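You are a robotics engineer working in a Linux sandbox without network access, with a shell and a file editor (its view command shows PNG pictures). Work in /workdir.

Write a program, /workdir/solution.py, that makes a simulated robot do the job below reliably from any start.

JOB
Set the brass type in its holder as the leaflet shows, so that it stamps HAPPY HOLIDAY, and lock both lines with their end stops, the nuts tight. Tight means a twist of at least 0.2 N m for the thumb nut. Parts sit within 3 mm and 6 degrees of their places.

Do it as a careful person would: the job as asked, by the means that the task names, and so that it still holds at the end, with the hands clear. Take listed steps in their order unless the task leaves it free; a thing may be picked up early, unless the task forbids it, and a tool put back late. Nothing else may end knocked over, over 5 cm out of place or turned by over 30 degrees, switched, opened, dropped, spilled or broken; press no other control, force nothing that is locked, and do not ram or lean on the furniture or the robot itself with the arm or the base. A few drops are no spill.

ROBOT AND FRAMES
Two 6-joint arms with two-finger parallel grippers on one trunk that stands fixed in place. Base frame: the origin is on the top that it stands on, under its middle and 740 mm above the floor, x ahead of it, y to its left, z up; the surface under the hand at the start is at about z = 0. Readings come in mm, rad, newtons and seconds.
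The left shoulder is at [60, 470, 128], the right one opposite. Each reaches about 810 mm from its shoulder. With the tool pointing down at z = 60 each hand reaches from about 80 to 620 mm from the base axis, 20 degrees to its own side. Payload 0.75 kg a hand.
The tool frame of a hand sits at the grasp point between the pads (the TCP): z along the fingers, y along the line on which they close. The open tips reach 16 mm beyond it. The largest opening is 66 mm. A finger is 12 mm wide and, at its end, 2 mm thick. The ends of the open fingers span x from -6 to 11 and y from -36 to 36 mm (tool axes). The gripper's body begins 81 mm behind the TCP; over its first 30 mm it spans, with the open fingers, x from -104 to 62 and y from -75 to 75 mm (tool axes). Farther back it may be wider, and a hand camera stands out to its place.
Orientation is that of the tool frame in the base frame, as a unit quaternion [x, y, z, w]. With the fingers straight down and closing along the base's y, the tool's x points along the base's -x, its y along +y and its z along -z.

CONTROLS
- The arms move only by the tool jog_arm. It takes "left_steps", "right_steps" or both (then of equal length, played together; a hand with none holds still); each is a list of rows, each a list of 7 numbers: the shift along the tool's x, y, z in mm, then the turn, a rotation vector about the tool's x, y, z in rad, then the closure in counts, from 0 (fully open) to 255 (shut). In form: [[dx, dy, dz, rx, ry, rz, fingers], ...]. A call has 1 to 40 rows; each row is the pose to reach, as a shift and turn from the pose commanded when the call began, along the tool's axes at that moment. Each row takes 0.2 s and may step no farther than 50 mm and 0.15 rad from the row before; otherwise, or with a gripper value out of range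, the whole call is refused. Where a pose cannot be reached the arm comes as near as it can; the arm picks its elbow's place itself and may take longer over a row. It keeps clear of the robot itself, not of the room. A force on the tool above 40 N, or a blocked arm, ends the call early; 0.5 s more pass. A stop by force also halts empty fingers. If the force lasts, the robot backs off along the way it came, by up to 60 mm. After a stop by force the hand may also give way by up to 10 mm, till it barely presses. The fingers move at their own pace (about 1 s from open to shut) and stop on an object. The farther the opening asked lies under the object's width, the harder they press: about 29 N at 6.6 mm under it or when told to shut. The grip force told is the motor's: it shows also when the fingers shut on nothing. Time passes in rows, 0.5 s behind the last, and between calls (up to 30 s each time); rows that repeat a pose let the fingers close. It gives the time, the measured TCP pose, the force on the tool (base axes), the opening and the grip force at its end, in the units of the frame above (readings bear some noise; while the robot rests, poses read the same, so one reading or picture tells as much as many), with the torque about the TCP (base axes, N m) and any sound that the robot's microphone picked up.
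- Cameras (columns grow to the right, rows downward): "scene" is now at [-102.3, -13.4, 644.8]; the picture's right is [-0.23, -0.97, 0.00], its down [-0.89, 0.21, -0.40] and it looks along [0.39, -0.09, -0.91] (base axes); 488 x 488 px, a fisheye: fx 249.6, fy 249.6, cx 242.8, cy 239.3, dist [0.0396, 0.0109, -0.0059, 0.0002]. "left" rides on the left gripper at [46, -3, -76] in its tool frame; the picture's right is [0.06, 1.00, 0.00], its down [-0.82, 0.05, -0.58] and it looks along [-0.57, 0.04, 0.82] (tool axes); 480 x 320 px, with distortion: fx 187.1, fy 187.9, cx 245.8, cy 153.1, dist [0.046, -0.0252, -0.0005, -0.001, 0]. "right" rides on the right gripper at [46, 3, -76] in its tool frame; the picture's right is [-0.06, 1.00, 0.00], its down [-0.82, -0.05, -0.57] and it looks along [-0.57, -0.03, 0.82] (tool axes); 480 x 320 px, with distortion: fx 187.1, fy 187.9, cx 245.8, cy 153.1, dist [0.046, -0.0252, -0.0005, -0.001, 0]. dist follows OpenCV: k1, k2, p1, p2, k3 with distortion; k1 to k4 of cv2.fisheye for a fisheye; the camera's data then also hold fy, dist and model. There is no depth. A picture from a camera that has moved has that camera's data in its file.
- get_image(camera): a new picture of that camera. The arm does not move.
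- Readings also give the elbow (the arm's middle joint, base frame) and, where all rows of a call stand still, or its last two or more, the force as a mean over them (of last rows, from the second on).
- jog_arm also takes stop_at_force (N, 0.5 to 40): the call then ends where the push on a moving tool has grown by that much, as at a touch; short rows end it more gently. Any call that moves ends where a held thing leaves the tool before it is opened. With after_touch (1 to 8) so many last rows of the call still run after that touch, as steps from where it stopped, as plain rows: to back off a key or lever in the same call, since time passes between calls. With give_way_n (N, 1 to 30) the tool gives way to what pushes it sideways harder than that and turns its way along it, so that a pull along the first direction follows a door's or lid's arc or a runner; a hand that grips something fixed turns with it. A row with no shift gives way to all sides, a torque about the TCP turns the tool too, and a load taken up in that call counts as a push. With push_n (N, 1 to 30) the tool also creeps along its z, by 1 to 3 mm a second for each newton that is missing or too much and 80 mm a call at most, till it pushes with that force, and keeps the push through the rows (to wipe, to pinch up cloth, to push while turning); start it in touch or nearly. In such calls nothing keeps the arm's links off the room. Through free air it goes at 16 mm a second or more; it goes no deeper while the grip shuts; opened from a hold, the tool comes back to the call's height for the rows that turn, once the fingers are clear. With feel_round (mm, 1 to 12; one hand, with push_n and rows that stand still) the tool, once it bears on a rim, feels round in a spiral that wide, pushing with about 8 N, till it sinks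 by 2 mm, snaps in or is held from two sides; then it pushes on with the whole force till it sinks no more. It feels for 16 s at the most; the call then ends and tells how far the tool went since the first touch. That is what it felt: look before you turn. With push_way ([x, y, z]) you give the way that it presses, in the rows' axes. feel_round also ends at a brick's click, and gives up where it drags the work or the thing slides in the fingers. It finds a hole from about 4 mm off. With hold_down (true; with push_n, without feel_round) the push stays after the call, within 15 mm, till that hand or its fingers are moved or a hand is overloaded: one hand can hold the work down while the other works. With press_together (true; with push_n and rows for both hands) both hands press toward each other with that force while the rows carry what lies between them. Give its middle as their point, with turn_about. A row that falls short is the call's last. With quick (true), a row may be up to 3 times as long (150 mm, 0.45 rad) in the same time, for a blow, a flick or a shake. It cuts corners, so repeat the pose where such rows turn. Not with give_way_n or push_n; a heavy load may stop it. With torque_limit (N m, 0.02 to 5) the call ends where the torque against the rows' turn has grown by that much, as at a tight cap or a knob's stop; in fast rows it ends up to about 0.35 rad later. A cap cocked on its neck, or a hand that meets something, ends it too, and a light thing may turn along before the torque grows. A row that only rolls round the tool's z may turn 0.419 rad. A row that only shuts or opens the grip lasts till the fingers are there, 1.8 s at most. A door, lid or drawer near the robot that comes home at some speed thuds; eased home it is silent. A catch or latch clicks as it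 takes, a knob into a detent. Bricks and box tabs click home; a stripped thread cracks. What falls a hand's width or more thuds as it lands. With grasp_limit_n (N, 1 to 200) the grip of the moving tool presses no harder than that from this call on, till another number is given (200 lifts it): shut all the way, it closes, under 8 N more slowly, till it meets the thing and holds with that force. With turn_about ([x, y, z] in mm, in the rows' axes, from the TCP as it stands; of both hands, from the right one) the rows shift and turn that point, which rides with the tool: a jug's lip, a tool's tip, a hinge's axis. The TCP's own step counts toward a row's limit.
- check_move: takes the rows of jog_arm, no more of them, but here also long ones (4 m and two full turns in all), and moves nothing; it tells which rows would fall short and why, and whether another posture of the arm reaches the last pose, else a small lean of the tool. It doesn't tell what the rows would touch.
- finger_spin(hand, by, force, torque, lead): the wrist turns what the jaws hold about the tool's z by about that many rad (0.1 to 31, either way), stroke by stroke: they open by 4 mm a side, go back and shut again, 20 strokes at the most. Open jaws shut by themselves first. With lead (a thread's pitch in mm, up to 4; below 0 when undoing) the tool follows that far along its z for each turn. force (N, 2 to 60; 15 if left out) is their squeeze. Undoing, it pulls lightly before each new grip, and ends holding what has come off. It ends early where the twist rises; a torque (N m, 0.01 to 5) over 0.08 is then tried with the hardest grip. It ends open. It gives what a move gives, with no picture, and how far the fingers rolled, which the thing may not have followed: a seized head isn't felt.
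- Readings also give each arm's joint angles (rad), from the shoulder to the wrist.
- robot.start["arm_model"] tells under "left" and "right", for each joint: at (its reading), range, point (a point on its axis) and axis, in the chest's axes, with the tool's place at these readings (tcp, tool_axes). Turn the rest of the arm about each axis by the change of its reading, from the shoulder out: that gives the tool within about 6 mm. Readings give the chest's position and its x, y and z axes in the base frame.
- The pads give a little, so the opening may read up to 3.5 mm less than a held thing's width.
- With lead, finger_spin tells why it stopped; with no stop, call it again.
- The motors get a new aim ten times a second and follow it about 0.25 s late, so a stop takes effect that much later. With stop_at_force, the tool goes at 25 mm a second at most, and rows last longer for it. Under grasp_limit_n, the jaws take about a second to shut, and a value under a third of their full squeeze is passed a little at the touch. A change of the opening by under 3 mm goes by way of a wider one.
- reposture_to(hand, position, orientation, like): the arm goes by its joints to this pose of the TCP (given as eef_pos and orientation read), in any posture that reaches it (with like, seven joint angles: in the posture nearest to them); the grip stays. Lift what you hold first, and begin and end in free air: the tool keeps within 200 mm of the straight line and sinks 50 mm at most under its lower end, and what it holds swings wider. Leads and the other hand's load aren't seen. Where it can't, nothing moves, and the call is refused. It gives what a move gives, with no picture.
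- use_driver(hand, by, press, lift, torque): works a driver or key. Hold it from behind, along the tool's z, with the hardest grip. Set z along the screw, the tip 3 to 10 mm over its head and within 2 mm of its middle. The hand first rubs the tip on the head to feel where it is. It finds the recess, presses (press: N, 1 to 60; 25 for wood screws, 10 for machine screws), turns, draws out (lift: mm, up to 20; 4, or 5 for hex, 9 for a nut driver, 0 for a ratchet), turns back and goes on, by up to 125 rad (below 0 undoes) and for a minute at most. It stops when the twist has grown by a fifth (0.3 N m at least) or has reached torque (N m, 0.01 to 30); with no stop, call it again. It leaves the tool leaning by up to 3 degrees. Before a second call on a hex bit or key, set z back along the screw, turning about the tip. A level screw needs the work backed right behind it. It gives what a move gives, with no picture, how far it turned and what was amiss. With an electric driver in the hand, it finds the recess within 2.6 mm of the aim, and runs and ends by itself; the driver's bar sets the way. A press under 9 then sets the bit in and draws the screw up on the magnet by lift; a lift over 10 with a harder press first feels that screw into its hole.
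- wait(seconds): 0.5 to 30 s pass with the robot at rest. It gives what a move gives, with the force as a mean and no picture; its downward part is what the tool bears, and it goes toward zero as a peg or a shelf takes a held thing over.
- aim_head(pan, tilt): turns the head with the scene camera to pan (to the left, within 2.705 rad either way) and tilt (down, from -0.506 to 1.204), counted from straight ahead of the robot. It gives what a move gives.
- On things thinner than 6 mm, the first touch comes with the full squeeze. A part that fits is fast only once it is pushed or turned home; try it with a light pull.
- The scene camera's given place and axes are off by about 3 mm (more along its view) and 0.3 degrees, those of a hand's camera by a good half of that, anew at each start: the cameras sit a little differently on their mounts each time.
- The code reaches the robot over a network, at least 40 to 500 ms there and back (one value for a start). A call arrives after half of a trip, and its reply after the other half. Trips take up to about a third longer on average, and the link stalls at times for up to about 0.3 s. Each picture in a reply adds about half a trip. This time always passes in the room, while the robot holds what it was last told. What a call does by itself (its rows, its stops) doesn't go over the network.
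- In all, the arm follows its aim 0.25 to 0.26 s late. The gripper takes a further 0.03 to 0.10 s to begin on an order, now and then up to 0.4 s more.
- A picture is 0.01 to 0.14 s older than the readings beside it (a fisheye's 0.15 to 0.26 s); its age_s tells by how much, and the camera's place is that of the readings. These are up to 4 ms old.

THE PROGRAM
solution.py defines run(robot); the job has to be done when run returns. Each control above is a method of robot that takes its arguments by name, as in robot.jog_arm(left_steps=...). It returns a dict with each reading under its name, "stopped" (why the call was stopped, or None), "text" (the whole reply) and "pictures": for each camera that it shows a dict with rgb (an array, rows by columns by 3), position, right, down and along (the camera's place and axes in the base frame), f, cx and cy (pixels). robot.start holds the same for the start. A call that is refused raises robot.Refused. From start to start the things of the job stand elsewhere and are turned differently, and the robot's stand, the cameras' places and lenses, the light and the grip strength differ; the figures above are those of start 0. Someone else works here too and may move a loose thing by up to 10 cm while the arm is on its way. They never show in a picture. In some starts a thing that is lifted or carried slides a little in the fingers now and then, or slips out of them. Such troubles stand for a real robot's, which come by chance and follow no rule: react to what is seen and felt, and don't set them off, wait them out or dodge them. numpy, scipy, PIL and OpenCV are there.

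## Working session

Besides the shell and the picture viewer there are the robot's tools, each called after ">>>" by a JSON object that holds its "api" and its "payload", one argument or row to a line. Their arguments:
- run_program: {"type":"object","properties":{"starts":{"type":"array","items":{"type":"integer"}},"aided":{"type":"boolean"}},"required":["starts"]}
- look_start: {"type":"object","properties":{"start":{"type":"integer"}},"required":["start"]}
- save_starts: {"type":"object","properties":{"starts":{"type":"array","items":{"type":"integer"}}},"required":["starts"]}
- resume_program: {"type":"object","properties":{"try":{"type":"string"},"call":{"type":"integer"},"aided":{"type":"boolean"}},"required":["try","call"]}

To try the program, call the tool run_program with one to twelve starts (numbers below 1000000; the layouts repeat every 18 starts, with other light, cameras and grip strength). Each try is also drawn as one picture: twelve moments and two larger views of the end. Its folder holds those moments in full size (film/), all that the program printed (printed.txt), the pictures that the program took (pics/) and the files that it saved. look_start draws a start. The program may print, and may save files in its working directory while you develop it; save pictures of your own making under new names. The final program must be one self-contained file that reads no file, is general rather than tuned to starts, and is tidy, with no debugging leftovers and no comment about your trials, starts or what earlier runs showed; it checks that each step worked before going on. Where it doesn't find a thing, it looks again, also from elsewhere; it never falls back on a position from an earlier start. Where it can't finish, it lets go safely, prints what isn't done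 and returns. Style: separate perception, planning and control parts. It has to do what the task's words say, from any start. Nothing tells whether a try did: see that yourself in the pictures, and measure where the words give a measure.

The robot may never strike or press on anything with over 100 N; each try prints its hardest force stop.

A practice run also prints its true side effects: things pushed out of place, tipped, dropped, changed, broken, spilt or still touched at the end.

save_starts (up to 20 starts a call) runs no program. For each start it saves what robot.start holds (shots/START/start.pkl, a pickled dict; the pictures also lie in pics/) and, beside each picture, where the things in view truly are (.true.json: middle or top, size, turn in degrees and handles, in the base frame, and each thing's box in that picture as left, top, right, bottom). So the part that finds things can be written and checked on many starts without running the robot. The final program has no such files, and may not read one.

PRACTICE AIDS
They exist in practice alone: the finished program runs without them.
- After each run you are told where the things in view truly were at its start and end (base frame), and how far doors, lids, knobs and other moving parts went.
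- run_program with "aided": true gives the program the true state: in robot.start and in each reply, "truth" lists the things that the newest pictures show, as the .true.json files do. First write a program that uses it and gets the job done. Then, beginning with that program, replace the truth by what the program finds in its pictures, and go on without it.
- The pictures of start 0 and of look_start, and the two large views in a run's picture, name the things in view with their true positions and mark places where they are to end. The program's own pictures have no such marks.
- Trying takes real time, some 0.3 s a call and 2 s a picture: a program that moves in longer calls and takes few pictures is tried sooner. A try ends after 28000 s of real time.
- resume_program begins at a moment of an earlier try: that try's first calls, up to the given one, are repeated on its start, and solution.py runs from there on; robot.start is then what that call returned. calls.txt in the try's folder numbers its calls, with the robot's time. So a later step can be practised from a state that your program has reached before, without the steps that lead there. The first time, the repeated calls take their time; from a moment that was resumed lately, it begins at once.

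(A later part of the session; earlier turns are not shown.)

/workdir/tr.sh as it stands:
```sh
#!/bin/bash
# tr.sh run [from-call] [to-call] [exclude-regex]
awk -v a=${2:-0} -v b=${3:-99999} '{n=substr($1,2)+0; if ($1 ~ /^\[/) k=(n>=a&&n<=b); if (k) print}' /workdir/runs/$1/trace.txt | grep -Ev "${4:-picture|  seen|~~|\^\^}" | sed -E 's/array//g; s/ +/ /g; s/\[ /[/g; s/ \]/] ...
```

>>> {"api": "run_program", "payload": {
  "starts": [0,3,4,6,7,8,9,10,11,13],
  "aided": true
}}

```text
start 0: the program ran to its end; ended at 1974 s after 847 calls; force stops 4, the hardest at 44 N; side effects: none; picture: runs/016_start0/film.png
truly, at the start (base frame, mm): brass star type middle [408.0, -264.0, 12.0], turned -48.0 degrees; brass type letter h middle [292.0, 277.0, 17.0], turned -44.0 degrees; brass type letter a middle [207.0, -121.0, 17.0], turned -91.0 degrees; brass type letter p middle [259.0, 367.0, 17.0], turned -12.0 degrees; brass type letter p middle [370.0, 155.0, 12.0], turned -92.0 degrees; brass type letter y middle [206.0, -217.0, 17.0], turned -91.0 degrees; brass star type middle [207.0, 469.0, 12.0], turned 166.0 degrees; brass type letter h middle [132.0, 325.0, 12.0], turned 146.0 degrees; brass type letter o middle [368.0, -116.0, 12.0], turned 147.0 degrees; brass type letter l middle [371.0, 74.0, 12.0], turned -29.0 degrees; brass type letter i middle [20.0, -237.0, 12.0], turned 15.0 degrees; brass type letter d middle [143.0, 19.0, 12.0], turned -94.0 degrees; brass type letter a middle [263.0, -122.0, 17.0], turned -91.0 degrees; brass type letter y middle [262.0, -218.0, 17.0], turned -91.0 degrees; end stop middle [-48.0, 94.0, 5.0], turned 48.0 degrees; end stop middle [-53.0, -105.0, 5.0], turned 21.0 degrees
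truly, at the end (base frame, mm): brass star type middle [408.0, -264.0, 12.0], turned -48.0 degrees; brass type letter h middle [292.0, 277.0, 17.0], turned -44.0 degrees; brass type letter a middle [207.0, -121.0, 17.0], turned -91.0 degrees; brass type letter p middle [259.0, 367.0, 17.0], turned -12.0 degrees; brass type letter p middle [370.0, 155.0, 12.0], turned -92.0 degrees; brass type letter y middle [206.0, -217.0, 17.0], turned -91.0 degrees; brass star type middle [207.0, 469.0, 12.0], turned 166.0 degrees; brass type letter h middle [132.0, 325.0, 12.0], turned 146.0 degrees; brass type letter o middle [195.0, -19.0, 24.0], turned 90.0 degrees; brass type letter i middle [573.0, -436.0, 5.0], turned 35.0 degrees; brass type letter d middle [219.0, 119.0, 21.0], turned -158.0 degrees; brass type letter a middle [263.0, -122.0, 17.0], turned -91.0 degrees; brass type letter y middle [262.0, -218.0, 17.0], turned -91.0 degrees; end stop middle [-48.0, 94.0, 5.0], turned 48.0 degrees; end stop middle [-53.0, -105.0, 5.0], turned 21.0 degrees; thumb nut middle [126.0, 180.0, 6.0], turned -91.0 degrees
Setback: the right arm stopped: stopped in row 38 (right hand): the force on the tool passed its limit at 44 N (the readings are from after the stop); the commanded pose is now the measured one
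Setback: the right arm stopped: stopped in row 39 (right hand): the force on the tool passed its limit at 42 N (the readings are from after the stop); the commanded pose is now the measured one
Setback: the right arm stopped: stopped in row 38 (right hand): the force on the tool passed its limit at 40 N (the readings are from after the stop); the commanded pose is now the measured one
Setback: the right arm stopped: stopped in row 38 (right hand): the force on the tool passed its limit at 44 N (the readings are from after the stop); the commanded pose is now the measured one
SystemExit: dev time cap
calls 847 sim 1973 real 2708

start 3: the program ran to its end; ended at 1796 s after 1004 calls; force stops 0; side effects: none; picture: runs/016_start3/film.png
truly, at the start (base frame, mm): brass star type middle [459.0, 19.0, 12.0], turned -2.0 degrees; brass type letter h middle [399.0, 212.0, 12.0], turned 74.0 degrees; brass type letter a middle [94.0, -18.0, 12.0], turned -5.0 degrees; brass type letter p middle [198.0, 261.0, 12.0], turned -17.0 degrees; brass type letter p middle [449.0, 371.0, 12.0], turned 69.0 degrees; brass type letter y middle [203.0, -38.0, 12.0], turned 25.0 degrees; brass star type middle [393.0, 542.0, 12.0], turned -87.0 degrees; brass type letter h middle [277.0, 412.0, 17.0], turned -91.0 degrees; brass type letter o middle [319.0, -302.0, 12.0], turned -149.0 degrees; brass type letter l middle [411.0, 86.0, 12.0], turned -72.0 degrees; brass type letter i middle [198.0, -174.0, 12.0], turned 56.0 degrees; brass type letter d middle [471.0, 247.0, 12.0], turned 93.0 degrees; brass type letter a middle [348.0, -93.0, 17.0], turned -90.0 degrees; brass type letter y middle [348.0, -189.0, 17.0], turned -90.0 degrees; end stop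 middle [182.0, 66.0, 5.0], turned -161.0 degrees; end stop middle [215.0, 10.0, 5.0], turned -171.0 degrees
truly, at the end (base frame, mm): brass star type middle [459.0, 19.0, 12.0], turned -2.0 degrees; brass type letter h middle [397.0, 202.0, 12.0], turned 50.0 degrees; brass type letter a middle [94.0, -18.0, 12.0], turned -5.0 degrees; brass type letter p middle [198.0, 261.0, 12.0], turned -17.0 degrees; brass type letter p middle [449.0, 371.0, 12.0], turned 69.0 degrees; brass type letter y middle [203.0, -38.0, 12.0], turned 25.0 degrees; brass star type middle [393.0, 542.0, 12.0], turned -87.0 degrees; brass type letter h middle [277.0, 412.0, 17.0], turned -91.0 degrees; brass type letter o middle [295.0, 31.0, 24.0], turned -90.0 degrees; brass type letter l middle [445.0, 80.0, 11.0], turned 180.0 degrees; brass type letter d middle [402.0, 253.0, 12.0], turned 94.0 degrees; brass type letter a middle [346.0, -93.0, 17.0], turned -85.0 degrees; brass type letter y middle [348.0, -189.0, 17.0], turned -90.0 degrees; end stop middle [182.0, 66.0, 5.0], turned -161.0 degrees; end stop middle [219.0, 160.0, 5.0], turned -161.0 degrees; thumb nut middle [499.0, 402.0, 6.0], turned -102.0 degrees
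Setback: the left arm stopped: stopped in row 11 (left hand): the held thing left the tool; the commanded pose is now the measured one
SystemExit: dev time cap
calls 1004 sim 1796 real 2703

start 4: the program ran to its end; ended at 1958 s after 917 calls; force stops 0; side effects: none; picture: runs/016_start4/film.png
truly, at the start (base frame, mm): brass star type middle [434.0, 103.0, 12.0], turned 145.0 degrees; brass type letter h middle [372.0, 403.0, 17.0], turned -99.0 degrees; brass type letter a middle [359.0, -34.0, 17.0], turned -113.0 degrees; brass type letter p middle [94.0, 293.0, 12.0], turned 157.0 degrees; brass type letter p middle [470.0, 148.0, 12.0], turned 168.0 degrees; brass type letter y middle [322.0, -122.0, 17.0], turned -113.0 degrees; brass star type middle [333.0, 597.0, 12.0], turned 6.0 degrees; brass type letter h middle [331.0, 507.0, 17.0], turned -99.0 degrees; brass type letter o middle [436.0, -173.0, 9.0], turned 155.0 degrees; brass type letter l middle [439.0, 253.0, 12.0], turned 18.0 degrees; brass type letter i middle [235.0, 102.0, 12.0], turned -144.0 degrees; brass type letter d middle [154.0, 326.0, 12.0], turned 95.0 degrees; brass type letter a middle [411.0, -55.0, 17.0], turned -113.0 degrees; brass type letter y middle [373.0, -144.0, 17.0], turned -113.0 degrees; end stop middle [234.0, 278.0, 5.0], turned -87.0 degrees; end stop middle [172.0, 158.0, 5.0], turned -63.0 degrees
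truly, at the end (base frame, mm): brass star type middle [434.0, 103.0, 12.0], turned 145.0 degrees; brass type letter h middle [372.0, 403.0, 17.0], turned -99.0 degrees; brass type letter a middle [359.0, -34.0, 17.0], turned -113.0 degrees; brass type letter p middle [94.0, 293.0, 12.0], turned 157.0 degrees; brass type letter p middle [470.0, 148.0, 12.0], turned 168.0 degrees; brass type letter y middle [322.0, -122.0, 17.0], turned -113.0 degrees; brass star type middle [333.0, 597.0, 12.0], turned 6.0 degrees; brass type letter h middle [331.0, 507.0, 17.0], turned -99.0 degrees; brass type letter o middle [436.0, -173.0, 9.0], turned 155.0 degrees; brass type letter l middle [435.0, 365.0, 12.0], turned -137.0 degrees; brass type letter i middle [246.0, -24.0, 5.0], turned -13.0 degrees; brass type letter d middle [304.0, 432.0, 17.0], turned 153.0 degrees; brass type letter a middle [411.0, -55.0, 17.0], turned -113.0 degrees; brass type letter y middle [373.0, -144.0, 17.0], turned -113.0 degrees; end stop middle [234.0, 278.0, 5.0], turned -87.0 degrees; end stop middle [179.0, 64.0, 11.0], turned -179.0 degrees
Setback: no way to bring O to its place
Setback: no way to bring O to its place
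SystemExit: dev time cap
calls 917 sim 1958 real 2700

start 6: the program ran to its end; ended at 1979 s after 935 calls; force stops 0; side effects: none; picture: runs/016_start6/film.png
truly, at the start (base frame, mm): brass star type middle [460.0, -167.0, 12.0], turned 52.0 degrees; brass type letter h middle [348.0, 341.0, 17.0], turned -90.0 degrees; brass type letter a middle [296.0, -105.0, 17.0], turned -90.0 degrees; brass type letter p middle [348.0, 424.0, 17.0], turned -165.0 degrees; brass type letter p middle [523.0, 417.0, 12.0], turned -151.0 degrees; brass type letter y middle [296.0, -201.0, 17.0], turned -90.0 degrees; brass star type middle [183.0, 450.0, 12.0], turned 124.0 degrees; brass type letter h middle [292.0, 437.0, 17.0], turned -90.0 degrees; brass type letter o middle [385.0, -346.0, 12.0], turned -162.0 degrees; brass type letter l middle [243.0, 203.0, 12.0], turned -7.0 degrees; brass type letter i middle [235.0, -244.0, 12.0], turned -171.0 degrees; brass type letter d middle [194.0, 120.0, 12.0], turned 119.0 degrees; brass type letter a middle [352.0, -105.0, 17.0], turned -90.0 degrees; brass type letter y middle [352.0, -201.0, 17.0], turned -90.0 degrees; end stop middle [202.0, 285.0, 5.0], turned -58.0 degrees; end stop middle [187.0, -188.0, 5.0], turned 61.0 degrees
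truly, at the end (base frame, mm): brass star type middle [460.0, -167.0, 12.0], turned 52.0 degrees; brass type letter h middle [348.0, 341.0, 17.0], turned -90.0 degrees; brass type letter a middle [296.0, -105.0, 17.0], turned -90.0 degrees; brass type letter p middle [348.0, 424.0, 17.0], turned -165.0 degrees; brass type letter p middle [523.0, 417.0, 12.0], turned -151.0 degrees; brass type letter y middle [296.0, -201.0, 17.0], turned -90.0 degrees; brass star type middle [183.0, 450.0, 12.0], turned 124.0 degrees; brass type letter h middle [292.0, 437.0, 17.0], turned -90.0 degrees; brass type letter o middle [196.0, 39.0, 9.0], turned 151.0 degrees; brass type letter l middle [420.0, 36.0, 7.0], turned 70.0 degrees; brass type letter i middle [463.0, -447.0, 12.0], turned -120.0 degrees; brass type letter d middle [294.0, 390.0, 17.0], turned -126.0 degrees; brass type letter a middle [352.0, -105.0, 17.0], turned -90.0 degrees; brass type letter y middle [352.0, -201.0, 17.0], turned -90.0 degrees; end stop middle [100.0, 181.0, 5.0], turned -164.0 degrees; end stop middle [187.0, -188.0, 5.0], turned 61.0 degrees
SystemExit: dev time cap
calls 935 sim 1979 real 2718

start 7: the program did not end by itself; ended at 1894 s after 981 calls; force stops 0; side effects: none; picture: runs/016_start7/film.png
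truly, at the start (base frame, mm): brass star type middle [447.0, 13.0, 12.0], turned 132.0 degrees; brass type letter h middle [469.0, 66.0, 12.0], turned -101.0 degrees; brass type letter a middle [252.0, -140.0, 12.0], turned 138.0 degrees; brass type letter p middle [203.0, 468.0, 12.0], turned 103.0 degrees; brass type letter p middle [468.0, 187.0, 12.0], turned -172.0 degrees; brass type letter y middle [352.0, -219.0, 17.0], turned -91.0 degrees; brass star type middle [403.0, 546.0, 12.0], turned 126.0 degrees; brass type letter h middle [382.0, 448.0, 17.0], turned -109.0 degrees; brass type letter o middle [489.0, -127.0, 12.0], turned -31.0 degrees; brass type letter l middle [238.0, 142.0, 12.0], turned 96.0 degrees; brass type letter i middle [301.0, 32.0, 12.0], turned 5.0 degrees; brass type letter d middle [275.0, 253.0, 12.0], turned 111.0 degrees; brass type letter a middle [409.0, -124.0, 17.0], turned -91.0 degrees; brass type letter y middle [408.0, -220.0, 17.0], turned -91.0 degrees; end stop middle [288.0, 111.0, 5.0], turned -99.0 degrees; end stop middle [201.0, -32.0, 5.0], turned -110.0 degrees
truly, at the end (base frame, mm): brass star type middle [447.0, 13.0, 12.0], turned 132.0 degrees; brass type letter h middle [469.0, 66.0, 12.0], turned -101.0 degrees; brass type letter a middle [252.0, -140.0, 12.0], turned 138.0 degrees; brass type letter p middle [203.0, 468.0, 12.0], turned 103.0 degrees; brass type letter p middle [468.0, 187.0, 12.0], turned -172.0 degrees; brass type letter y middle [352.0, -219.0, 17.0], turned -91.0 degrees; brass star type middle [403.0, 546.0, 12.0], turned 126.0 degrees; brass type letter h middle [382.0, 448.0, 17.0], turned -110.0 degrees; brass type letter o middle [264.0, -21.0, 9.0], turned -120.0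 degrees; brass type letter l middle [496.0, 396.0, 11.0], turned -150.0 degrees; brass type letter i middle [249.0, 335.0, 5.0], turned -119.0 degrees; brass type letter d middle [262.0, 40.0, 9.0], turned -59.0 degrees; brass type letter a middle [409.0, -124.0, 17.0], turned -91.0 degrees; brass type letter y middle [408.0, -220.0, 17.0], turned -91.0 degrees; end stop middle [288.0, 111.0, 5.0], turned -99.0 degrees; end stop middle [122.0, 239.0, 5.0], turned -23.0 degrees

start 8: the program ran to its end; ended at 1856 s after 1060 calls; force stops 0; side effects: none; picture: runs/016_start8/film.png
truly, at the start (base frame, mm): brass star type middle [361.0, -109.0, 12.0], turned -127.0 degrees; brass type letter h middle [271.0, 306.0, 17.0], turned -89.0 degrees; brass type letter a middle [236.0, -139.0, 17.0], turned -95.0 degrees; brass type letter p middle [56.0, 284.0, 12.0], turned 74.0 degrees; brass type letter p middle [317.0, 199.0, 12.0], turned 78.0 degrees; brass type letter y middle [227.0, -235.0, 17.0], turned -95.0 degrees; brass star type middle [188.0, 477.0, 12.0], turned -117.0 degrees; brass type letter h middle [244.0, 401.0, 17.0], turned -179.0 degrees; brass type letter o middle [350.0, -14.0, 12.0], turned 156.0 degrees; brass type letter l middle [163.0, 86.0, 12.0], turned -145.0 degrees; brass type letter i middle [137.0, -108.0, 12.0], turned -166.0 degrees; brass type letter d middle [394.0, 289.0, 12.0], turned 60.0 degrees; brass type letter a middle [292.0, -144.0, 17.0], turned -95.0 degrees; brass type letter y middle [283.0, -240.0, 17.0], turned -95.0 degrees; end stop middle [104.0, 186.0, 5.0], turned 101.0 degrees; end stop middle [178.0, 22.0, 5.0], turned -94.0 degrees
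truly, at the end (base frame, mm): brass star type middle [361.0, -109.0, 12.0], turned -127.0 degrees; brass type letter h middle [271.0, 306.0, 17.0], turned -89.0 degrees; brass type letter a middle [236.0, -139.0, 17.0], turned -95.0 degrees; brass type letter p middle [56.0, 284.0, 12.0], turned 74.0 degrees; brass type letter p middle [317.0, 199.0, 12.0], turned 78.0 degrees; brass type letter y middle [227.0, -235.0, 17.0], turned -95.0 degrees; brass star type middle [188.0, 477.0, 12.0], turned -117.0 degrees; brass type letter h middle [244.0, 401.0, 17.0], turned -179.0 degrees; brass type letter o middle [246.0, 96.0, 24.0], turned 0.0 degrees; brass type letter l middle [154.0, -307.0, 12.0], turned -94.0 degrees; brass type letter i middle [264.0, -181.0, 10.0], turned 90.0 degrees; brass type letter d middle [368.0, 329.0, 12.0], turned 129.0 degrees; brass type letter a middle [292.0, -144.0, 17.0], turned -95.0 degrees; brass type letter y middle [283.0, -240.0, 17.0], turned -95.0 degrees; end stop middle [104.0, 186.0, 5.0], turned 101.0 degrees; end stop middle [425.0, 372.0, 11.0], turned -14.0 degrees
Setback: no way to bring O to its place
SystemExit: dev time cap
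calls 1060 sim 1856 real 2702

start 9: the program ran to its end; ended at 1883 s after 955 calls; force stops 1, the hardest at 44 N; side effects: none; picture: runs/016_start9/film.png
truly, at the start (base frame, mm): brass star type middle [487.0, -43.0, 12.0], turned 159.0 degrees; brass type letter h middle [377.0, 395.0, 17.0], turned -88.0 degrees; brass type letter a middle [342.0, -43.0, 17.0], turned -90.0 degrees; brass type letter p middle [212.0, 598.0, 12.0], turned -119.0 degrees; brass type letter p middle [562.0, 395.0, 12.0], turned -84.0 degrees; brass type letter y middle [342.0, -139.0, 17.0], turned -90.0 degrees; brass star type middle [468.0, 590.0, 12.0], turned -21.0 degrees; brass type letter h middle [317.0, 488.0, 17.0], turned -88.0 degrees; brass type letter o middle [451.0, 28.0, 12.0], turned 4.0 degrees; brass type letter l middle [487.0, 235.0, 12.0], turned 109.0 degrees; brass type letter i middle [135.0, 55.0, 12.0], turned 164.0 degrees; brass type letter d middle [454.0, 320.0, 12.0], turned 98.0 degrees; brass type letter a middle [398.0, -43.0, 17.0], turned -90.0 degrees; brass type letter y middle [398.0, -139.0, 17.0], turned -90.0 degrees; end stop middle [186.0, 306.0, 5.0], turned 50.0 degrees; end stop middle [263.0, 32.0, 5.0], turned -67.0 degrees
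truly, at the end (base frame, mm): brass star type middle [487.0, -43.0, 12.0], turned 159.0 degrees; brass type letter h middle [377.0, 395.0, 17.0], turned -88.0 degrees; brass type letter a middle [342.0, -43.0, 17.0], turned -90.0 degrees; brass type letter p middle [212.0, 598.0, 12.0], turned -119.0 degrees; brass type letter p middle [562.0, 395.0, 12.0], turned -84.0 degrees; brass type letter y middle [342.0, -139.0, 17.0], turned -90.0 degrees; brass star type middle [468.0, 590.0, 12.0], turned -21.0 degrees; brass type letter h middle [317.0, 488.0, 17.0], turned -88.0 degrees; brass type letter o middle [447.0, 113.0, 11.0], turned -30.0 degrees; brass type letter l middle [93.0, 148.0, 7.0], turned 11.0 degrees; brass type letter i middle [367.0, 365.0, 10.0], turned -45.0 degrees; brass type letter d middle [70.0, 209.0, 9.0], turned 68.0 degrees; brass type letter a middle [398.0, -43.0, 17.0], turned -90.0 degrees; brass type letter y middle [398.0, -139.0, 17.0], turned -90.0 degrees; end stop middle [186.0, 306.0, 5.0], turned 50.0 degrees; end stop middle [121.0, 178.0, 13.0], turned 50.0 degrees
Setback: no way to bring O to its place
Setback: the left arm stopped: stopped in row 6 (left hand): the force on the tool passed its limit at 44 N (the readings are from after the stop); the commanded pose is now the measured one
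SystemExit: dev time cap
calls 955 sim 1883 real 2720

start 10: the program ran to its end; ended at 1775 s after 957 calls; force stops 0; side effects: none; picture: runs/016_start10/film.png
truly, at the start (base frame, mm): brass star type middle [471.0, -28.0, 12.0], turned -131.0 degrees; brass type letter h middle [398.0, 241.0, 17.0], turned -90.0 degrees; brass type letter a middle [391.0, -177.0, 17.0], turned -97.0 degrees; brass type letter p middle [254.0, 288.0, 12.0], turned 102.0 degrees; brass type letter p middle [498.0, 268.0, 12.0], turned 171.0 degrees; brass type letter y middle [379.0, -272.0, 17.0], turned -97.0 degrees; brass star type middle [526.0, 433.0, 12.0], turned -123.0 degrees; brass type letter h middle [330.0, 325.0, 17.0], turned 168.0 degrees; brass type letter o middle [344.0, -397.0, 12.0], turned -80.0 degrees; brass type letter l middle [476.0, 208.0, 12.0], turned 168.0 degrees; brass type letter i middle [170.0, -329.0, 12.0], turned 179.0 degrees; brass type letter d middle [220.0, 67.0, 12.0], turned -51.0 degrees; brass type letter a middle [447.0, -184.0, 17.0], turned -97.0 degrees; brass type letter y middle [435.0, -279.0, 17.0], turned -97.0 degrees; end stop middle [265.0, -2.0, 5.0], turned 75.0 degrees; end stop middle [250.0, -148.0, 5.0], turned -100.0 degrees
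truly, at the end (base frame, mm): brass star type middle [471.0, -28.0, 12.0], turned -131.0 degrees; brass type letter h middle [398.0, 241.0, 17.0], turned -90.0 degrees; brass type letter a middle [391.0, -177.0, 17.0], turned -97.0 degrees; brass type letter p middle [254.0, 288.0, 12.0], turned 102.0 degrees; brass type letter p middle [498.0, 269.0, 12.0], turned 169.0 degrees; brass type letter y middle [379.0, -272.0, 17.0], turned -97.0 degrees; brass star type middle [526.0, 433.0, 12.0], turned -123.0 degrees; brass type letter h middle [330.0, 325.0, 17.0], turned 168.0 degrees; brass type letter o middle [345.0, -69.0, 24.0], turned -90.0 degrees; brass type letter l middle [345.0, -52.0, 24.0], turned -90.0 degrees; brass type letter i middle [289.0, -339.0, 11.0], turned -90.0 degrees; brass type letter d middle [143.0, 217.0, 12.0], turned 67.0 degrees; brass type letter a middle [447.0, -184.0, 17.0], turned -97.0 degrees; brass type letter y middle [435.0, -279.0, 17.0], turned -97.0 degrees; end stop middle [200.0, 140.0, 5.0], turned -145.0 degrees; end stop middle [250.0, -148.0, 5.0], turned -100.0 degrees
SystemExit: dev time cap
calls 957 sim 1772 real 2719

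start 11: the program ran to its end; ended at 1866 s after 974 calls; force stops 0; side effects: none; picture: runs/016_start11/film.png
truly, at the start (base frame, mm): brass star type middle [450.0, -186.0, 12.0], turned -45.0 degrees; brass type letter h middle [408.0, 336.0, 12.0], turned 62.0 degrees; brass type letter a middle [280.0, -113.0, 17.0], turned -90.0 degrees; brass type letter p middle [90.0, 360.0, 12.0], turned -90.0 degrees; brass type letter p middle [441.0, 314.0, 12.0], turned -147.0 degrees; brass type letter y middle [280.0, -209.0, 17.0], turned -90.0 degrees; brass type letter h middle [342.0, 539.0, 12.0], turned -131.0 degrees; brass type letter o middle [425.0, -252.0, 12.0], turned 140.0 degrees; brass type letter l middle [394.0, 87.0, 12.0], turned 16.0 degrees; brass type letter i middle [239.0, -297.0, 12.0], turned -138.0 degrees; brass type letter d middle [91.0, 162.0, 12.0], turned -22.0 degrees; brass type letter a middle [336.0, -113.0, 17.0], turned -90.0 degrees; brass type letter y middle [336.0, -209.0, 17.0], turned -90.0 degrees; end stop middle [190.0, 108.0, 5.0], turned -59.0 degrees; end stop middle [119.0, 14.0, 5.0], turned 165.0 degrees; thumb nut middle [174.0, 195.0, 6.0], turned -81.0 degrees
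truly, at the end (base frame, mm): 
Setback: no way to bring O to its place
Setback: something is in the left hand's way
SystemExit: dev time cap
calls 974 sim 1863 real 2702

start 13: the program ran to its end; ended at 1881 s after 1044 calls; force stops 0; side effects: none; picture: runs/016_start13/film.png
truly, at the start (base frame, mm): brass star type middle [407.0, -331.0, 12.0], turned 84.0 degrees; brass type letter h middle [345.0, 287.0, 17.0], turned -90.0 degrees; brass type letter a middle [309.0, -112.0, 17.0], turned -93.0 degrees; brass type letter p middle [490.0, 381.0, 12.0], turned -7.0 degrees; brass type letter p middle [453.0, 379.0, 12.0], turned 107.0 degrees; brass type letter y middle [304.0, -208.0, 17.0], turned -93.0 degrees; brass star type middle [224.0, 463.0, 12.0], turned 40.0 degrees; brass type letter h middle [211.0, 365.0, 12.0], turned -175.0 degrees; brass type letter o middle [361.0, -174.0, 17.0], turned 176.0 degrees; brass type letter l middle [501.0, 299.0, 12.0], turned -47.0 degrees; brass type letter i middle [167.0, -268.0, 12.0], turned -75.0 degrees; brass type letter d middle [399.0, 124.0, 12.0], turned 63.0 degrees; brass type letter a middle [365.0, -115.0, 17.0], turned -93.0 degrees; brass type letter y middle [360.0, -211.0, 17.0], turned -93.0 degrees; end stop middle [194.0, 175.0, 5.0], turned 150.0 degrees; end stop middle [224.0, -13.0, 5.0], turned 69.0 degrees
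truly, at the end (base frame, mm): brass star type middle [407.0, -331.0, 12.0], turned 84.0 degrees; brass type letter h middle [345.0, 287.0, 17.0], turned -90.0 degrees; brass type letter a middle [309.0, -112.0, 17.0], turned -93.0 degrees; brass type letter p middle [490.0, 381.0, 12.0], turned -7.0 degrees; brass type letter p middle [453.0, 379.0, 12.0], turned 107.0 degrees; brass type letter y middle [304.0, -208.0, 17.0], turned -93.0 degrees; brass star type middle [224.0, 463.0, 12.0], turned 40.0 degrees; brass type letter h middle [211.0, 365.0, 12.0], turned -175.0 degrees; brass type letter o middle [317.0, -4.0, 27.0], turned 134.0 degrees; brass type letter l middle [324.0, 339.0, 12.0], turned 138.0 degrees; brass type letter i middle [106.0, -181.0, 5.0], turned -2.0 degrees; brass type letter d middle [172.0, 158.0, 11.0], turned -89.0 degrees; brass type letter a middle [365.0, -115.0, 17.0], turned -93.0 degrees; brass type letter y middle [360.0, -211.0, 17.0], turned -93.0 degrees; end stop middle [197.0, 182.0, 5.0], turned 158.0 degrees; end stop middle [224.0, -13.0, 5.0], turned 69.0 degrees
Setback: no way to bring O to its place
Setback: no way to bring O to its place
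Setback: no way to bring O to its place
Setback: no way to bring O to its place
Setback: no way to bring O to its place
SystemExit: dev time cap
calls 1044 sim 1881 real 2718
```

```bash
cd /workdir; cat > sm.sh <<'E'
#!/bin/bash
# sm.sh run [from] [n]: summary lines
./tr.sh $1 ${2:-0} ${4:-99999} "zzzz" | grep -E "EXAMINE|blocks|side glyph|MISHAP|\] pick|TABLE|SURVEY|DROP|TRUTH|CANNOT|REPLAN|ASIDE|inserted|tight|SOUND" | grep -v "blocks \[\]" | head -${3:-50}
E
chmod +x sm.sh; W=260 ./sm.sh 016_start4 0 45; echo; W=260 ./sm.sh 016_start10 0 60
```

```text
[9 27s] TABLE parts unexplained 20
[9 27s] TRUTH [('o', [436.0, -173.0, 9.0], 90, 155.0)]
[17 47s] CANNOT left [390.2 393.8 98.5] yaw 30 left hand would fall short: row 10, 11, 12, 13 (row 10: joint 6 at its end (1 is at the shoulder); short by 2.0 mm and 1.588 rad; another posture of t
[18 47s] CANNOT left [390.2 393.8 98.5] yaw 30 left hand would fall short: row 10, 11, 12, 13 (row 10: joint 6 at its end (1 is at the shoulder); short by 1.0 mm and 1.484 rad; another posture of t
[19 47s] CANNOT left [390.2 393.8 98.5] yaw 30 left hand would fall short: row 11, 12, 13, 14 (row 11: joint 6 at its end (1 is at the shoulder); short by 2.0 mm and 1.379 rad; another posture of t
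[20 47s] CANNOT left [380.8 403.2 98.5] yaw 60 left hand would fall short: row 15, 16, 17 (row 15: joint 6 at its end (1 is at the shoulder); short by 1.0 mm and 1.396 rad; another posture of the a
[21 47s] CANNOT left [380.8 403.2 98.5] yaw 60 left hand would fall short: row 15, 16, 17, 18 (row 15: joint 6 at its end (1 is at the shoulder); short by 2.0 mm and 1.536 rad; another posture of t
[22 47s] CANNOT left [380.8 403.2 98.5] yaw 60 left hand would fall short: row 11, 12, 13 (row 11: joint 6 at its end (1 is at the shoulder); short by 2.0 mm and 1.449 rad; another posture of the a
[37 84s] CANNOT left [322.8 156.3 86.] yaw -0 left hand would fall short: row 10, 11, 12, 13 (row 10: joint 6 at its end (1 is at the shoulder); short by 1.0 mm and 1.902 rad; another posture of t
[38 84s] CANNOT left [322.8 156.3 86.] yaw -0 left hand would fall short: row 10, 11, 12, 13, 14 (row 10: joint 6 at its end (1 is at the shoulder); short by 1.0 mm and 2.025 rad; another posture 
[39 84s] CANNOT left [322.8 156.3 86.] yaw -0 left hand would fall short: row 11, 12, 13, 14, 15 (row 11: joint 6 at its end (1 is at the shoulder); short by 0.0 mm and 2.025 rad; another posture 
[40 84s] CANNOT left [305.2 156.3 83.7] yaw -0 left hand would fall short: row 10, 11, 12, 13 (row 10: joint 6 at its end (1 is at the shoulder); short by 3.0 mm and 1.972 rad; another posture of t
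[41 84s] CANNOT left [305.2 156.3 83.7] yaw -0 left hand would fall short: row 11, 12, 13, 14 (row 11: joint 6 at its end (1 is at the shoulder); short by 2.0 mm and 1.763 rad; another posture of t
[42 84s] CANNOT left [305.2 156.3 83.7] yaw -0 left hand would fall short: row 11, 12, 13, 14, 15 (row 11: joint 6 at its end (1 is at the shoulder); short by 1.0 mm and 2.059 rad; another posture 
[43 84s] CANNOT left [322.8 156.3 86.] yaw 30 left hand would fall short: row 15, 16, 17 (row 15: joint 6 at its end (1 is at the shoulder); short by 1.0 mm and 1.868 rad; another posture of the a
[44 84s] CANNOT left [322.8 156.3 86.] yaw 30 left hand would fall short: row 11, 12, 13 (row 11: joint 6 at its end (1 is at the shoulder); short by 1.0 mm and 1.868 rad; another posture of the a
[45 84s] CANNOT left [322.8 156.3 86.] yaw 30 left hand would fall short: row 11, 12, 13 (row 11: joint 6 at its end (1 is at the shoulder); short by 0.0 mm and 1.868 rad; another posture of the a
[46 84s] CANNOT left [288.8 156.3 76.9] yaw -0 left hand would fall short: row 10, 11, 12, 13 (row 10: joint 6 at its end (1 is at the shoulder); short by 2.0 mm and 2.007 rad; another posture of t
[47 84s] CANNOT left [288.8 156.3 76.9] yaw -0 left hand would fall short: row 11, 12, 13, 14, 15 (row 11: joint 6 at its end (1 is at the shoulder); short by 2.0 mm and 2.077 rad; another posture 
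[48 84s] CANNOT left [288.8 156.3 76.9] yaw -0 left hand would fall short: row 11, 12, 13, 14, 15 (row 11: joint 6 at its end (1 is at the shoulder); short by 2.0 mm and 2.059 rad; another posture 
[49 84s] CANNOT left [340.4 156.3 83.7] yaw -0 left hand would fall short: row 11, 12, 13, 14 (row 11: joint 6 at its end (1 is at the shoulder); short by 2.0 mm and 1.798 rad; another posture of t
[50 84s] CANNOT left [340.4 156.3 83.7] yaw -0 left hand would fall short: row 11, 12, 13, 14, 15 (row 11: joint 6 at its end (1 is at the shoulder); short by 1.0 mm and 1.92 rad; another posture o
[51 84s] CANNOT left [340.4 156.3 83.7] yaw -0 left hand would fall short: row 12, 13, 14, 15, 16 (row 12: joint 6 at its end (1 is at the shoulder); short by 1.0 mm and 1.798 rad; another posture 
[52 84s] CANNOT left [307.5 147.5 83.7] yaw 30 left hand would fall short: row 15, 16, 17 (row 15: joint 6 at its end (1 is at the shoulder); short by 2.0 mm and 1.972 rad; another posture of the a
[53 84s] CANNOT left [307.5 147.5 83.7] yaw 30 left hand would fall short: row 11, 12, 13 (row 11: joint 6 at its end (1 is at the shoulder); short by 2.0 mm and 1.955 rad; another posture of the a
[54 84s] CANNOT left [307.5 147.5 83.7] yaw 30 left hand would fall short: row 12, 13, 14 (row 12: joint 6 at its end (1 is at the shoulder); short by 2.0 mm and 1.937 rad; another posture of the a
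[55 84s] CANNOT left [293.3 139.3 76.9] yaw 30 left hand would fall short: row 11, 12 (row 11: joint 6 at its end (1 is at the shoulder); short by 3.0 mm and 1.972 rad; another posture of the arm r
[56 84s] CANNOT left [293.3 139.3 76.9] yaw 30 left hand would fall short: row 11, 12, 13 (row 11: joint 6 at its end (1 is at the shoulder); short by 2.0 mm and 2.042 rad; another posture of the a
[57 84s] CANNOT left [293.3 139.3 76.9] yaw 30 left hand would fall short: row 12, 13, 14 (row 12: joint 6 at its end (1 is at the shoulder); short by 1.0 mm and 2.025 rad; another posture of the a
[70 126s] CANNOT right [390.2 -127.5 97.2] yaw -0 right hand would fall short: row 10, 11, 12, 13 (row 10: joint 6 at its end (1 is at the shoulder); short by 2.0 mm and 1.71 rad; another posture of t
[71 126s] CANNOT right [390.2 -127.5 97.2] yaw -0 right hand would fall short: row 11, 12, 13, 14 (row 11: joint 6 at its end (1 is at the shoulder); short by 3.0 mm and 1.588 rad; another posture of 
[72 126s] CANNOT right [390.2 -127.5 97.2] yaw -0 right hand would fall short: row 11, 12, 13, 14, 15 (row 11: joint 6 at its end (1 is at the shoulder); short by 2.0 mm and 1.571 rad; another posture
[73 126s] CANNOT right [386.7 -140.3 97.2] yaw -30 right hand would fall short: row 15, 16, 17 (row 15: joint 6 at its end (1 is at the shoulder); short by 1.0 mm and 1.588 rad; another posture of the 
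[74 126s] CANNOT right [386.7 -140.3 97.2] yaw -30 right hand would fall short: row 15, 16, 17, 18 (row 15: joint 6 at its end (1 is at the shoulder); short by 2.0 mm and 1.693 rad; another posture of 
[75 126s] CANNOT right [386.7 -140.3 97.2] yaw -30 right hand would fall short: row 11, 12, 13 (row 11: joint 6 at its end (1 is at the shoulder); short by 2.0 mm and 1.431 rad; another posture of the 
[79 133s] CANNOT right [364.5 -127.5 94.8] yaw -0 right hand would fall short: row 12 (row 12: joint 6 at its end (1 is at the shoulder); short by 2.0 mm and 1.03 rad; another posture of the arm reach
[80 133s] CANNOT right [364.5 -127.5 94.8] yaw -0 right hand would fall short: row 13 (row 13: joint 6 at its end (1 is at the shoulder); short by 4.0 mm and 1.03 rad; another posture of the arm reach
[81 133s] CANNOT right [364.5 -127.5 94.8] yaw -0 right hand would fall short: row 13, 14 (row 13: joint 6 at its end (1 is at the shoulder); short by 4.0 mm and 1.03 rad; another posture of the arm r
[82 133s] CANNOT right [352.7 -127.5 93.7] yaw -0 right hand would fall short: row 17 (row 17: joint 6 at its end (1 is at the shoulder); short by 2.0 mm and 1.134 rad; another posture of the arm reac
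[83 133s] CANNOT right [352.7 -127.5 93.7] yaw -0 right hand would fall short: row 17, 18 (row 17: joint 6 at its end (1 is at the shoulder); short by 1.0 mm and 1.117 rad; another posture of the arm 
[84 133s] CANNOT right [352.7 -127.5 93.7] yaw -0 right hand would fall short: row 12, 13 (row 12: joint 6 at its end (1 is at the shoulder); short by 5.0 mm and 1.134 rad; another posture of the arm 
[115 228s] CANNOT right [155.3 -657.2 250.] yaw 117 right hand would fall short: row 15 (row 15: joint 6 at its end (1 is at the shoulder); short by 23.0 mm and 3.403 rad; another posture of the arm rea
[116 228s] CANNOT right [155.3 -657.2 250.] yaw 117 right hand would fall short: row 15 (row 15: joint 6 at its end (1 is at the shoulder); short by 22.0 mm and 3.403 rad; another posture of the arm rea
[117 228s] CANNOT right [155.3 -657.2 250.] yaw 117 right hand would fall short: row 12 (row 12: joint 6 at its end (1 is at the shoulder); short by 28.0 mm and 3.316 rad; another posture of the arm rea
[148 319s] SURVEY parts **AADEHHILNPPYYnnss unexplained [('block', ([432., -172.]))]

[9 26s] TABLE parts unexplained 20
[9 26s] TRUTH []
[17 46s] CANNOT left [419.3 189.7 96.8] yaw -90 left hand would fall short: row 10, 11, 12, 13 (row 10: joint 6 at its end (1 is at the shoulder); short by 2.0 mm and 1.798 rad; another posture of t
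[18 46s] CANNOT left [419.3 189.7 96.8] yaw -90 left hand would fall short: row 10, 11, 12, 13 (row 10: joint 6 at its end (1 is at the shoulder); short by 2.0 mm and 1.693 rad; another posture of t
[19 46s] CANNOT left [419.3 189.7 96.8] yaw -90 left hand would fall short: row 11, 12, 13, 14, 15 (row 11: joint 6 at its end (1 is at the shoulder); short by 2.0 mm and 1.798 rad; another posture 
[20 46s] CANNOT left [406.5 193.1 96.8] yaw -120 left hand would fall short: row 15, 16, 17 (row 15: joint 6 at its end (1 is at the shoulder); short by 2.0 mm and 1.658 rad; another posture of the a
[21 46s] CANNOT left [406.5 193.1 96.8] yaw -120 left hand would fall short: row 15, 16, 17, 18 (row 15: joint 6 at its end (1 is at the shoulder); short by 2.0 mm and 1.78 rad; another posture of th
[22 46s] CANNOT left [406.5 193.1 96.8] yaw -120 left hand would fall short: row 11, 12, 13 (row 11: joint 6 at its end (1 is at the shoulder); short by 2.0 mm and 1.536 rad; another posture of the a
[26 52s] CANNOT left [419.3 215.3 94.3] yaw -90 left hand would fall short: row 13 (row 13: joint 6 at its end (1 is at the shoulder); short by 1.0 mm and 1.134 rad; another posture of the arm reach
[27 52s] CANNOT left [419.3 215.3 94.3] yaw -90 left hand would fall short: row 13 (row 13: joint 6 at its end (1 is at the shoulder); short by 4.0 mm and 1.134 rad; another posture of the arm reach
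[28 52s] CANNOT left [419.3 215.3 94.3] yaw -90 left hand would fall short: row 13, 14 (row 13: joint 6 at its end (1 is at the shoulder); short by 4.0 mm and 1.134 rad; another posture of the arm r
[29 52s] CANNOT left [419.3 227.1 93.3] yaw -90 left hand would fall short: row 17 (row 17: joint 6 at its end (1 is at the shoulder); short by 1.0 mm and 1.239 rad; another posture of the arm reach
[30 52s] CANNOT left [419.3 227.1 93.3] yaw -90 left hand would fall short: row 17, 18 (row 17: joint 6 at its end (1 is at the shoulder); short by 3.0 mm and 1.204 rad; another posture of the arm r
[31 52s] CANNOT left [419.3 227.1 93.3] yaw -90 left hand would fall short: row 12, 13 (row 12: joint 6 at its end (1 is at the shoulder); short by 5.0 mm and 1.222 rad; another posture of the arm r
[44 86s] CANNOT left [366.1 14.9 86.] yaw 30 left hand would fall short: row 10, 11, 12, 13 (row 10: joint 6 at its end (1 is at the shoulder); short by 2.0 mm and 2.339 rad; another posture of t
[45 86s] CANNOT left [366.1 14.9 86.] yaw 30 left hand would fall short: row 12, 13, 14, 15, 16 (row 12: joint 6 at its end (1 is at the shoulder); short by 1.0 mm and 2.339 rad; another posture 
[46 86s] CANNOT left [366.1 14.9 86.] yaw 30 left hand would fall short: row 13, 14, 15, 16, 17, 18 (row 13: joint 6 at its end (1 is at the shoulder); short by 1.0 mm and 2.339 rad; another post
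[47 86s] CANNOT left [350.9 6.1 83.7] yaw 30 left hand would fall short: row 11, 12, 13, 14 (row 11: joint 6 at its end (1 is at the shoulder); short by 1.0 mm and 2.304 rad; another posture of t
[48 86s] CANNOT left [350.9 6.1 83.7] yaw 30 left hand would fall short: row 12, 13, 14, 15, 16 (row 12: joint 6 at its end (1 is at the shoulder); short by 1.0 mm and 2.321 rad; another posture 
[49 86s] CANNOT left [350.9 6.1 83.7] yaw 30 left hand would fall short: row 10, 11, 12, 13, 14 (row 10: joint 6 at its end (1 is at the shoulder); short by 1.0 mm and 2.426 rad; another posture 
[50 86s] CANNOT left [366.1 14.9 86.] yaw -0 left hand would fall short: row 11, 12, 13, 14, 15 (row 11: joint 6 at its end (1 is at the shoulder); short by 1.0 mm and 2.182 rad; another posture 
[51 86s] CANNOT left [366.1 14.9 86.] yaw -0 left hand would fall short: row 12, 13, 14, 15, 16, 17 (row 12: joint 6 at its end (1 is at the shoulder); short by 1.0 mm and 2.164 rad; another post
[52 86s] CANNOT left [366.1 14.9 86.] yaw -0 left hand would fall short: row 9, 10, 11, 12, 13, 14 (row 9: joint 6 at its end (1 is at the shoulder); short by 1.0 mm and 2.374 rad; another postur
[53 86s] CANNOT left [348.5 14.9 83.7] yaw -0 left hand would fall short: row 10, 11, 12, 13, 14, 15 (row 10: joint 6 at its end (1 is at the shoulder); short by 1.0 mm and 2.391 rad; another post
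[54 86s] CANNOT left [348.5 14.9 83.7] yaw -0 left hand would fall short: row 12, 13, 14, 15, 16, 17, 18 (row 12: joint 6 at its end (1 is at the shoulder); short by 2.0 mm and 2.374 rad; another 
[55 86s] CANNOT left [348.5 14.9 83.7] yaw -0 left hand would fall short: row 10, 11, 12, 13, 14, 15 (row 10: joint 6 at its end (1 is at the shoulder); short by 1.0 mm and 2.304 rad; another post
[56 86s] CANNOT left [332.1 14.9 76.9] yaw -0 left hand would fall short: row 11, 12, 13, 14, 15, 16 (row 11: joint 6 at its end (1 is at the shoulder); short by 2.0 mm and 2.339 rad; another post
[57 86s] CANNOT left [332.1 14.9 76.9] yaw -0 left hand would fall short: row 12, 13, 14, 15, 16, 17, 18 (row 12: joint 6 at its end (1 is at the shoulder); short by 1.0 mm and 2.339 rad; another 
[58 86s] CANNOT left [332.1 14.9 76.9] yaw -0 left hand would fall short: row 10, 11, 12, 13, 14, 15 (row 10: joint 6 at its end (1 is at the shoulder); short by 2.0 mm and 2.251 rad; another post
[59 86s] CANNOT left [336.7 -2.1 76.9] yaw 30 left hand would fall short: row 11, 12, 13, 14, 15 (row 11: joint 6 at its end (1 is at the shoulder); short by 1.0 mm and 2.531 rad; another posture 
[60 86s] CANNOT left [336.7 -2.1 76.9] yaw 30 left hand would fall short: row 12, 13, 14, 15, 16, 17 (row 12: joint 6 at its end (1 is at the shoulder); short by 2.0 mm and 2.548 rad; another post
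[61 86s] CANNOT left [336.7 -2.1 76.9] yaw 30 left hand would fall short: row 10, 11, 12, 13, 14 (row 10: joint 6 at its end (1 is at the shoulder); short by 1.0 mm and 2.443 rad; another posture 
[74 125s] CANNOT right [400.4 -200.3 98.5] yaw 90 right hand would fall short: row 10, 11, 12, 13 (row 10: joint 6 at its end (1 is at the shoulder); short by 2.0 mm and 1.763 rad; another posture of 
[75 125s] CANNOT right [400.4 -200.3 98.5] yaw 90 right hand would fall short: row 11, 12, 13, 14 (row 11: joint 6 at its end (1 is at the shoulder); short by 3.0 mm and 1.641 rad; another posture of 
[76 125s] CANNOT right [400.4 -200.3 98.5] yaw 90 right hand would fall short: row 11, 12, 13, 14 (row 11: joint 6 at its end (1 is at the shoulder); short by 1.0 mm and 1.536 rad; another posture of 
[77 125s] CANNOT right [387.6 -203.8 98.5] yaw 120 right hand would fall short: row 15, 16, 17 (row 15: joint 6 at its end (1 is at the shoulder); short by 1.0 mm and 1.623 rad; another posture of the 
[78 125s] CANNOT right [387.6 -203.8 98.5] yaw 120 right hand would fall short: row 15, 16, 17, 18 (row 15: joint 6 at its end (1 is at the shoulder); short by 1.0 mm and 1.745 rad; another posture of 
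[79 125s] CANNOT right [387.6 -203.8 98.5] yaw 120 right hand would fall short: row 10, 11, 12 (row 10: joint 6 at its end (1 is at the shoulder); short by 1.0 mm and 1.641 rad; another posture of the 
[95 164s] CANNOT right [347.1 12. 83.7] yaw -0 right hand would fall short: row 10, 11, 12, 13 (row 10: joint 6 at its end (1 is at the shoulder); short by 3.0 mm and 2.025 rad; another posture of 
[96 164s] CANNOT right [347.1 12. 83.7] yaw -0 right hand would fall short: row 12, 13, 14, 15, 16 (row 12: joint 6 at its end (1 is at the shoulder); short by 2.0 mm and 1.92 rad; another posture 
[97 164s] CANNOT right [347.1 12. 83.7] yaw -0 right hand would fall short: row 12, 13, 14, 15, 16, 17 (row 12: joint 6 at its end (1 is at the shoulder); short by 2.0 mm and 1.92 rad; another post
[98 164s] CANNOT right [330.7 12. 76.9] yaw -0 right hand would fall short: row 11, 12, 13, 14 (row 11: joint 6 at its end (1 is at the shoulder); short by 3.0 mm and 2.042 rad; another posture of 
[99 164s] CANNOT right [330.7 12. 76.9] yaw -0 right hand would fall short: row 12, 13, 14, 15, 16 (row 12: joint 6 at its end (1 is at the shoulder); short by 4.0 mm and 2.042 rad; another posture
[100 164s] CANNOT right [330.7 12. 76.9] yaw -0 right hand would fall short: row 12, 13, 14, 15, 16, 17 (row 12: joint 6 at its end (1 is at the shoulder); short by 4.0 mm and 2.042 rad; another pos
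[101 164s] CANNOT right [364.7 12. 86.] yaw -0 right hand would fall short: row 10, 11, 12, 13 (row 10: joint 6 at its end (1 is at the shoulder); short by 2.0 mm and 2.042 rad; another posture of 
[102 164s] CANNOT right [364.7 12. 86.] yaw -0 right hand would fall short: row 11, 12, 13, 14, 15 (row 11: joint 6 at its end (1 is at the shoulder); short by 2.0 mm and 1.937 rad; another posture
[103 164s] CANNOT right [364.7 12. 86.] yaw -0 right hand would fall short: row 12, 13, 14, 15, 16, 17 (row 12: joint 6 at its end (1 is at the shoulder); short by 2.0 mm and 1.937 rad; another pos
[104 164s] CANNOT right [364.7 12. 86.] yaw -30 right hand would fall short: row 15, 16, 17 (row 15: joint 6 at its end (1 is at the shoulder); short by 3.0 mm and 1.972 rad; another posture of the 
[105 164s] CANNOT right [364.7 12. 86.] yaw -30 right hand would fall short: row 11, 12, 13, 14 (row 11: joint 6 at its end (1 is at the shoulder); short by 3.0 mm and 2.077 rad; another posture of 
[106 164s] CANNOT right [364.7 12. 86.] yaw -30 right hand would fall short: row 11, 12, 13, 14, 15 (row 11: joint 6 at its end (1 is at the shoulder); short by 2.0 mm and 2.094 rad; another posture
[107 164s] CANNOT right [349.4 20.8 83.7] yaw -30 right hand would fall short: row 16, 17, 18 (row 16: joint 6 at its end (1 is at the shoulder); short by 3.0 mm and 2.007 rad; another posture of the 
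[108 164s] CANNOT right [349.4 20.8 83.7] yaw -30 right hand would fall short: row 11, 12, 13, 14 (row 11: joint 6 at its end (1 is at the shoulder); short by 2.0 mm and 2.129 rad; another posture of 
[109 164s] CANNOT right [349.4 20.8 83.7] yaw -30 right hand would fall short: row 12, 13, 14, 15, 16 (row 12: joint 6 at its end (1 is at the shoulder); short by 3.0 mm and 2.129 rad; another posture
[110 164s] CANNOT right [335.2 -5. 76.9] yaw 30 right hand would fall short: row 11, 12, 13, 14, 15 (row 11: joint 6 at its end (1 is at the shoulder); short by 4.0 mm and 1.815 rad; another posture
[111 164s] CANNOT right [335.2 -5. 76.9] yaw 30 right hand would fall short: row 12, 13, 14, 15, 16, 17 (row 12: joint 6 at its end (1 is at the shoulder); short by 4.0 mm and 1.798 rad; another pos
[112 164s] CANNOT right [335.2 -5. 76.9] yaw 30 right hand would fall short: row 9, 10, 11, 12, 13, 14 (row 9: joint 6 at its end (1 is at the shoulder); short by 4.0 mm and 1.99 rad; another postur
[113 164s] CANNOT right [349.4 3.2 83.7] yaw 30 right hand would fall short: row 11, 12, 13, 14, 15 (row 11: joint 6 at its end (1 is at the shoulder); short by 4.0 mm and 1.833 rad; another posture
[114 164s] CANNOT right [349.4 3.2 83.7] yaw 30 right hand would fall short: row 11, 12, 13, 14, 15, 16 (row 11: joint 6 at its end (1 is at the shoulder); short by 2.0 mm and 1.85 rad; another post
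[115 164s] CANNOT right [349.4 3.2 83.7] yaw 30 right hand would fall short: row 12, 13, 14, 15, 16, 17, 18 (row 12: joint 6 at its end (1 is at the shoulder); short by 3.0 mm and 1.833 rad; another
[116 164s] CANNOT right [335.2 29. 76.9] yaw -30 right hand would fall short: row 11, 12, 13 (row 11: the arm is stretched; short by 7.0 mm and 5.341 rad; another posture of the arm reaches the last 
```

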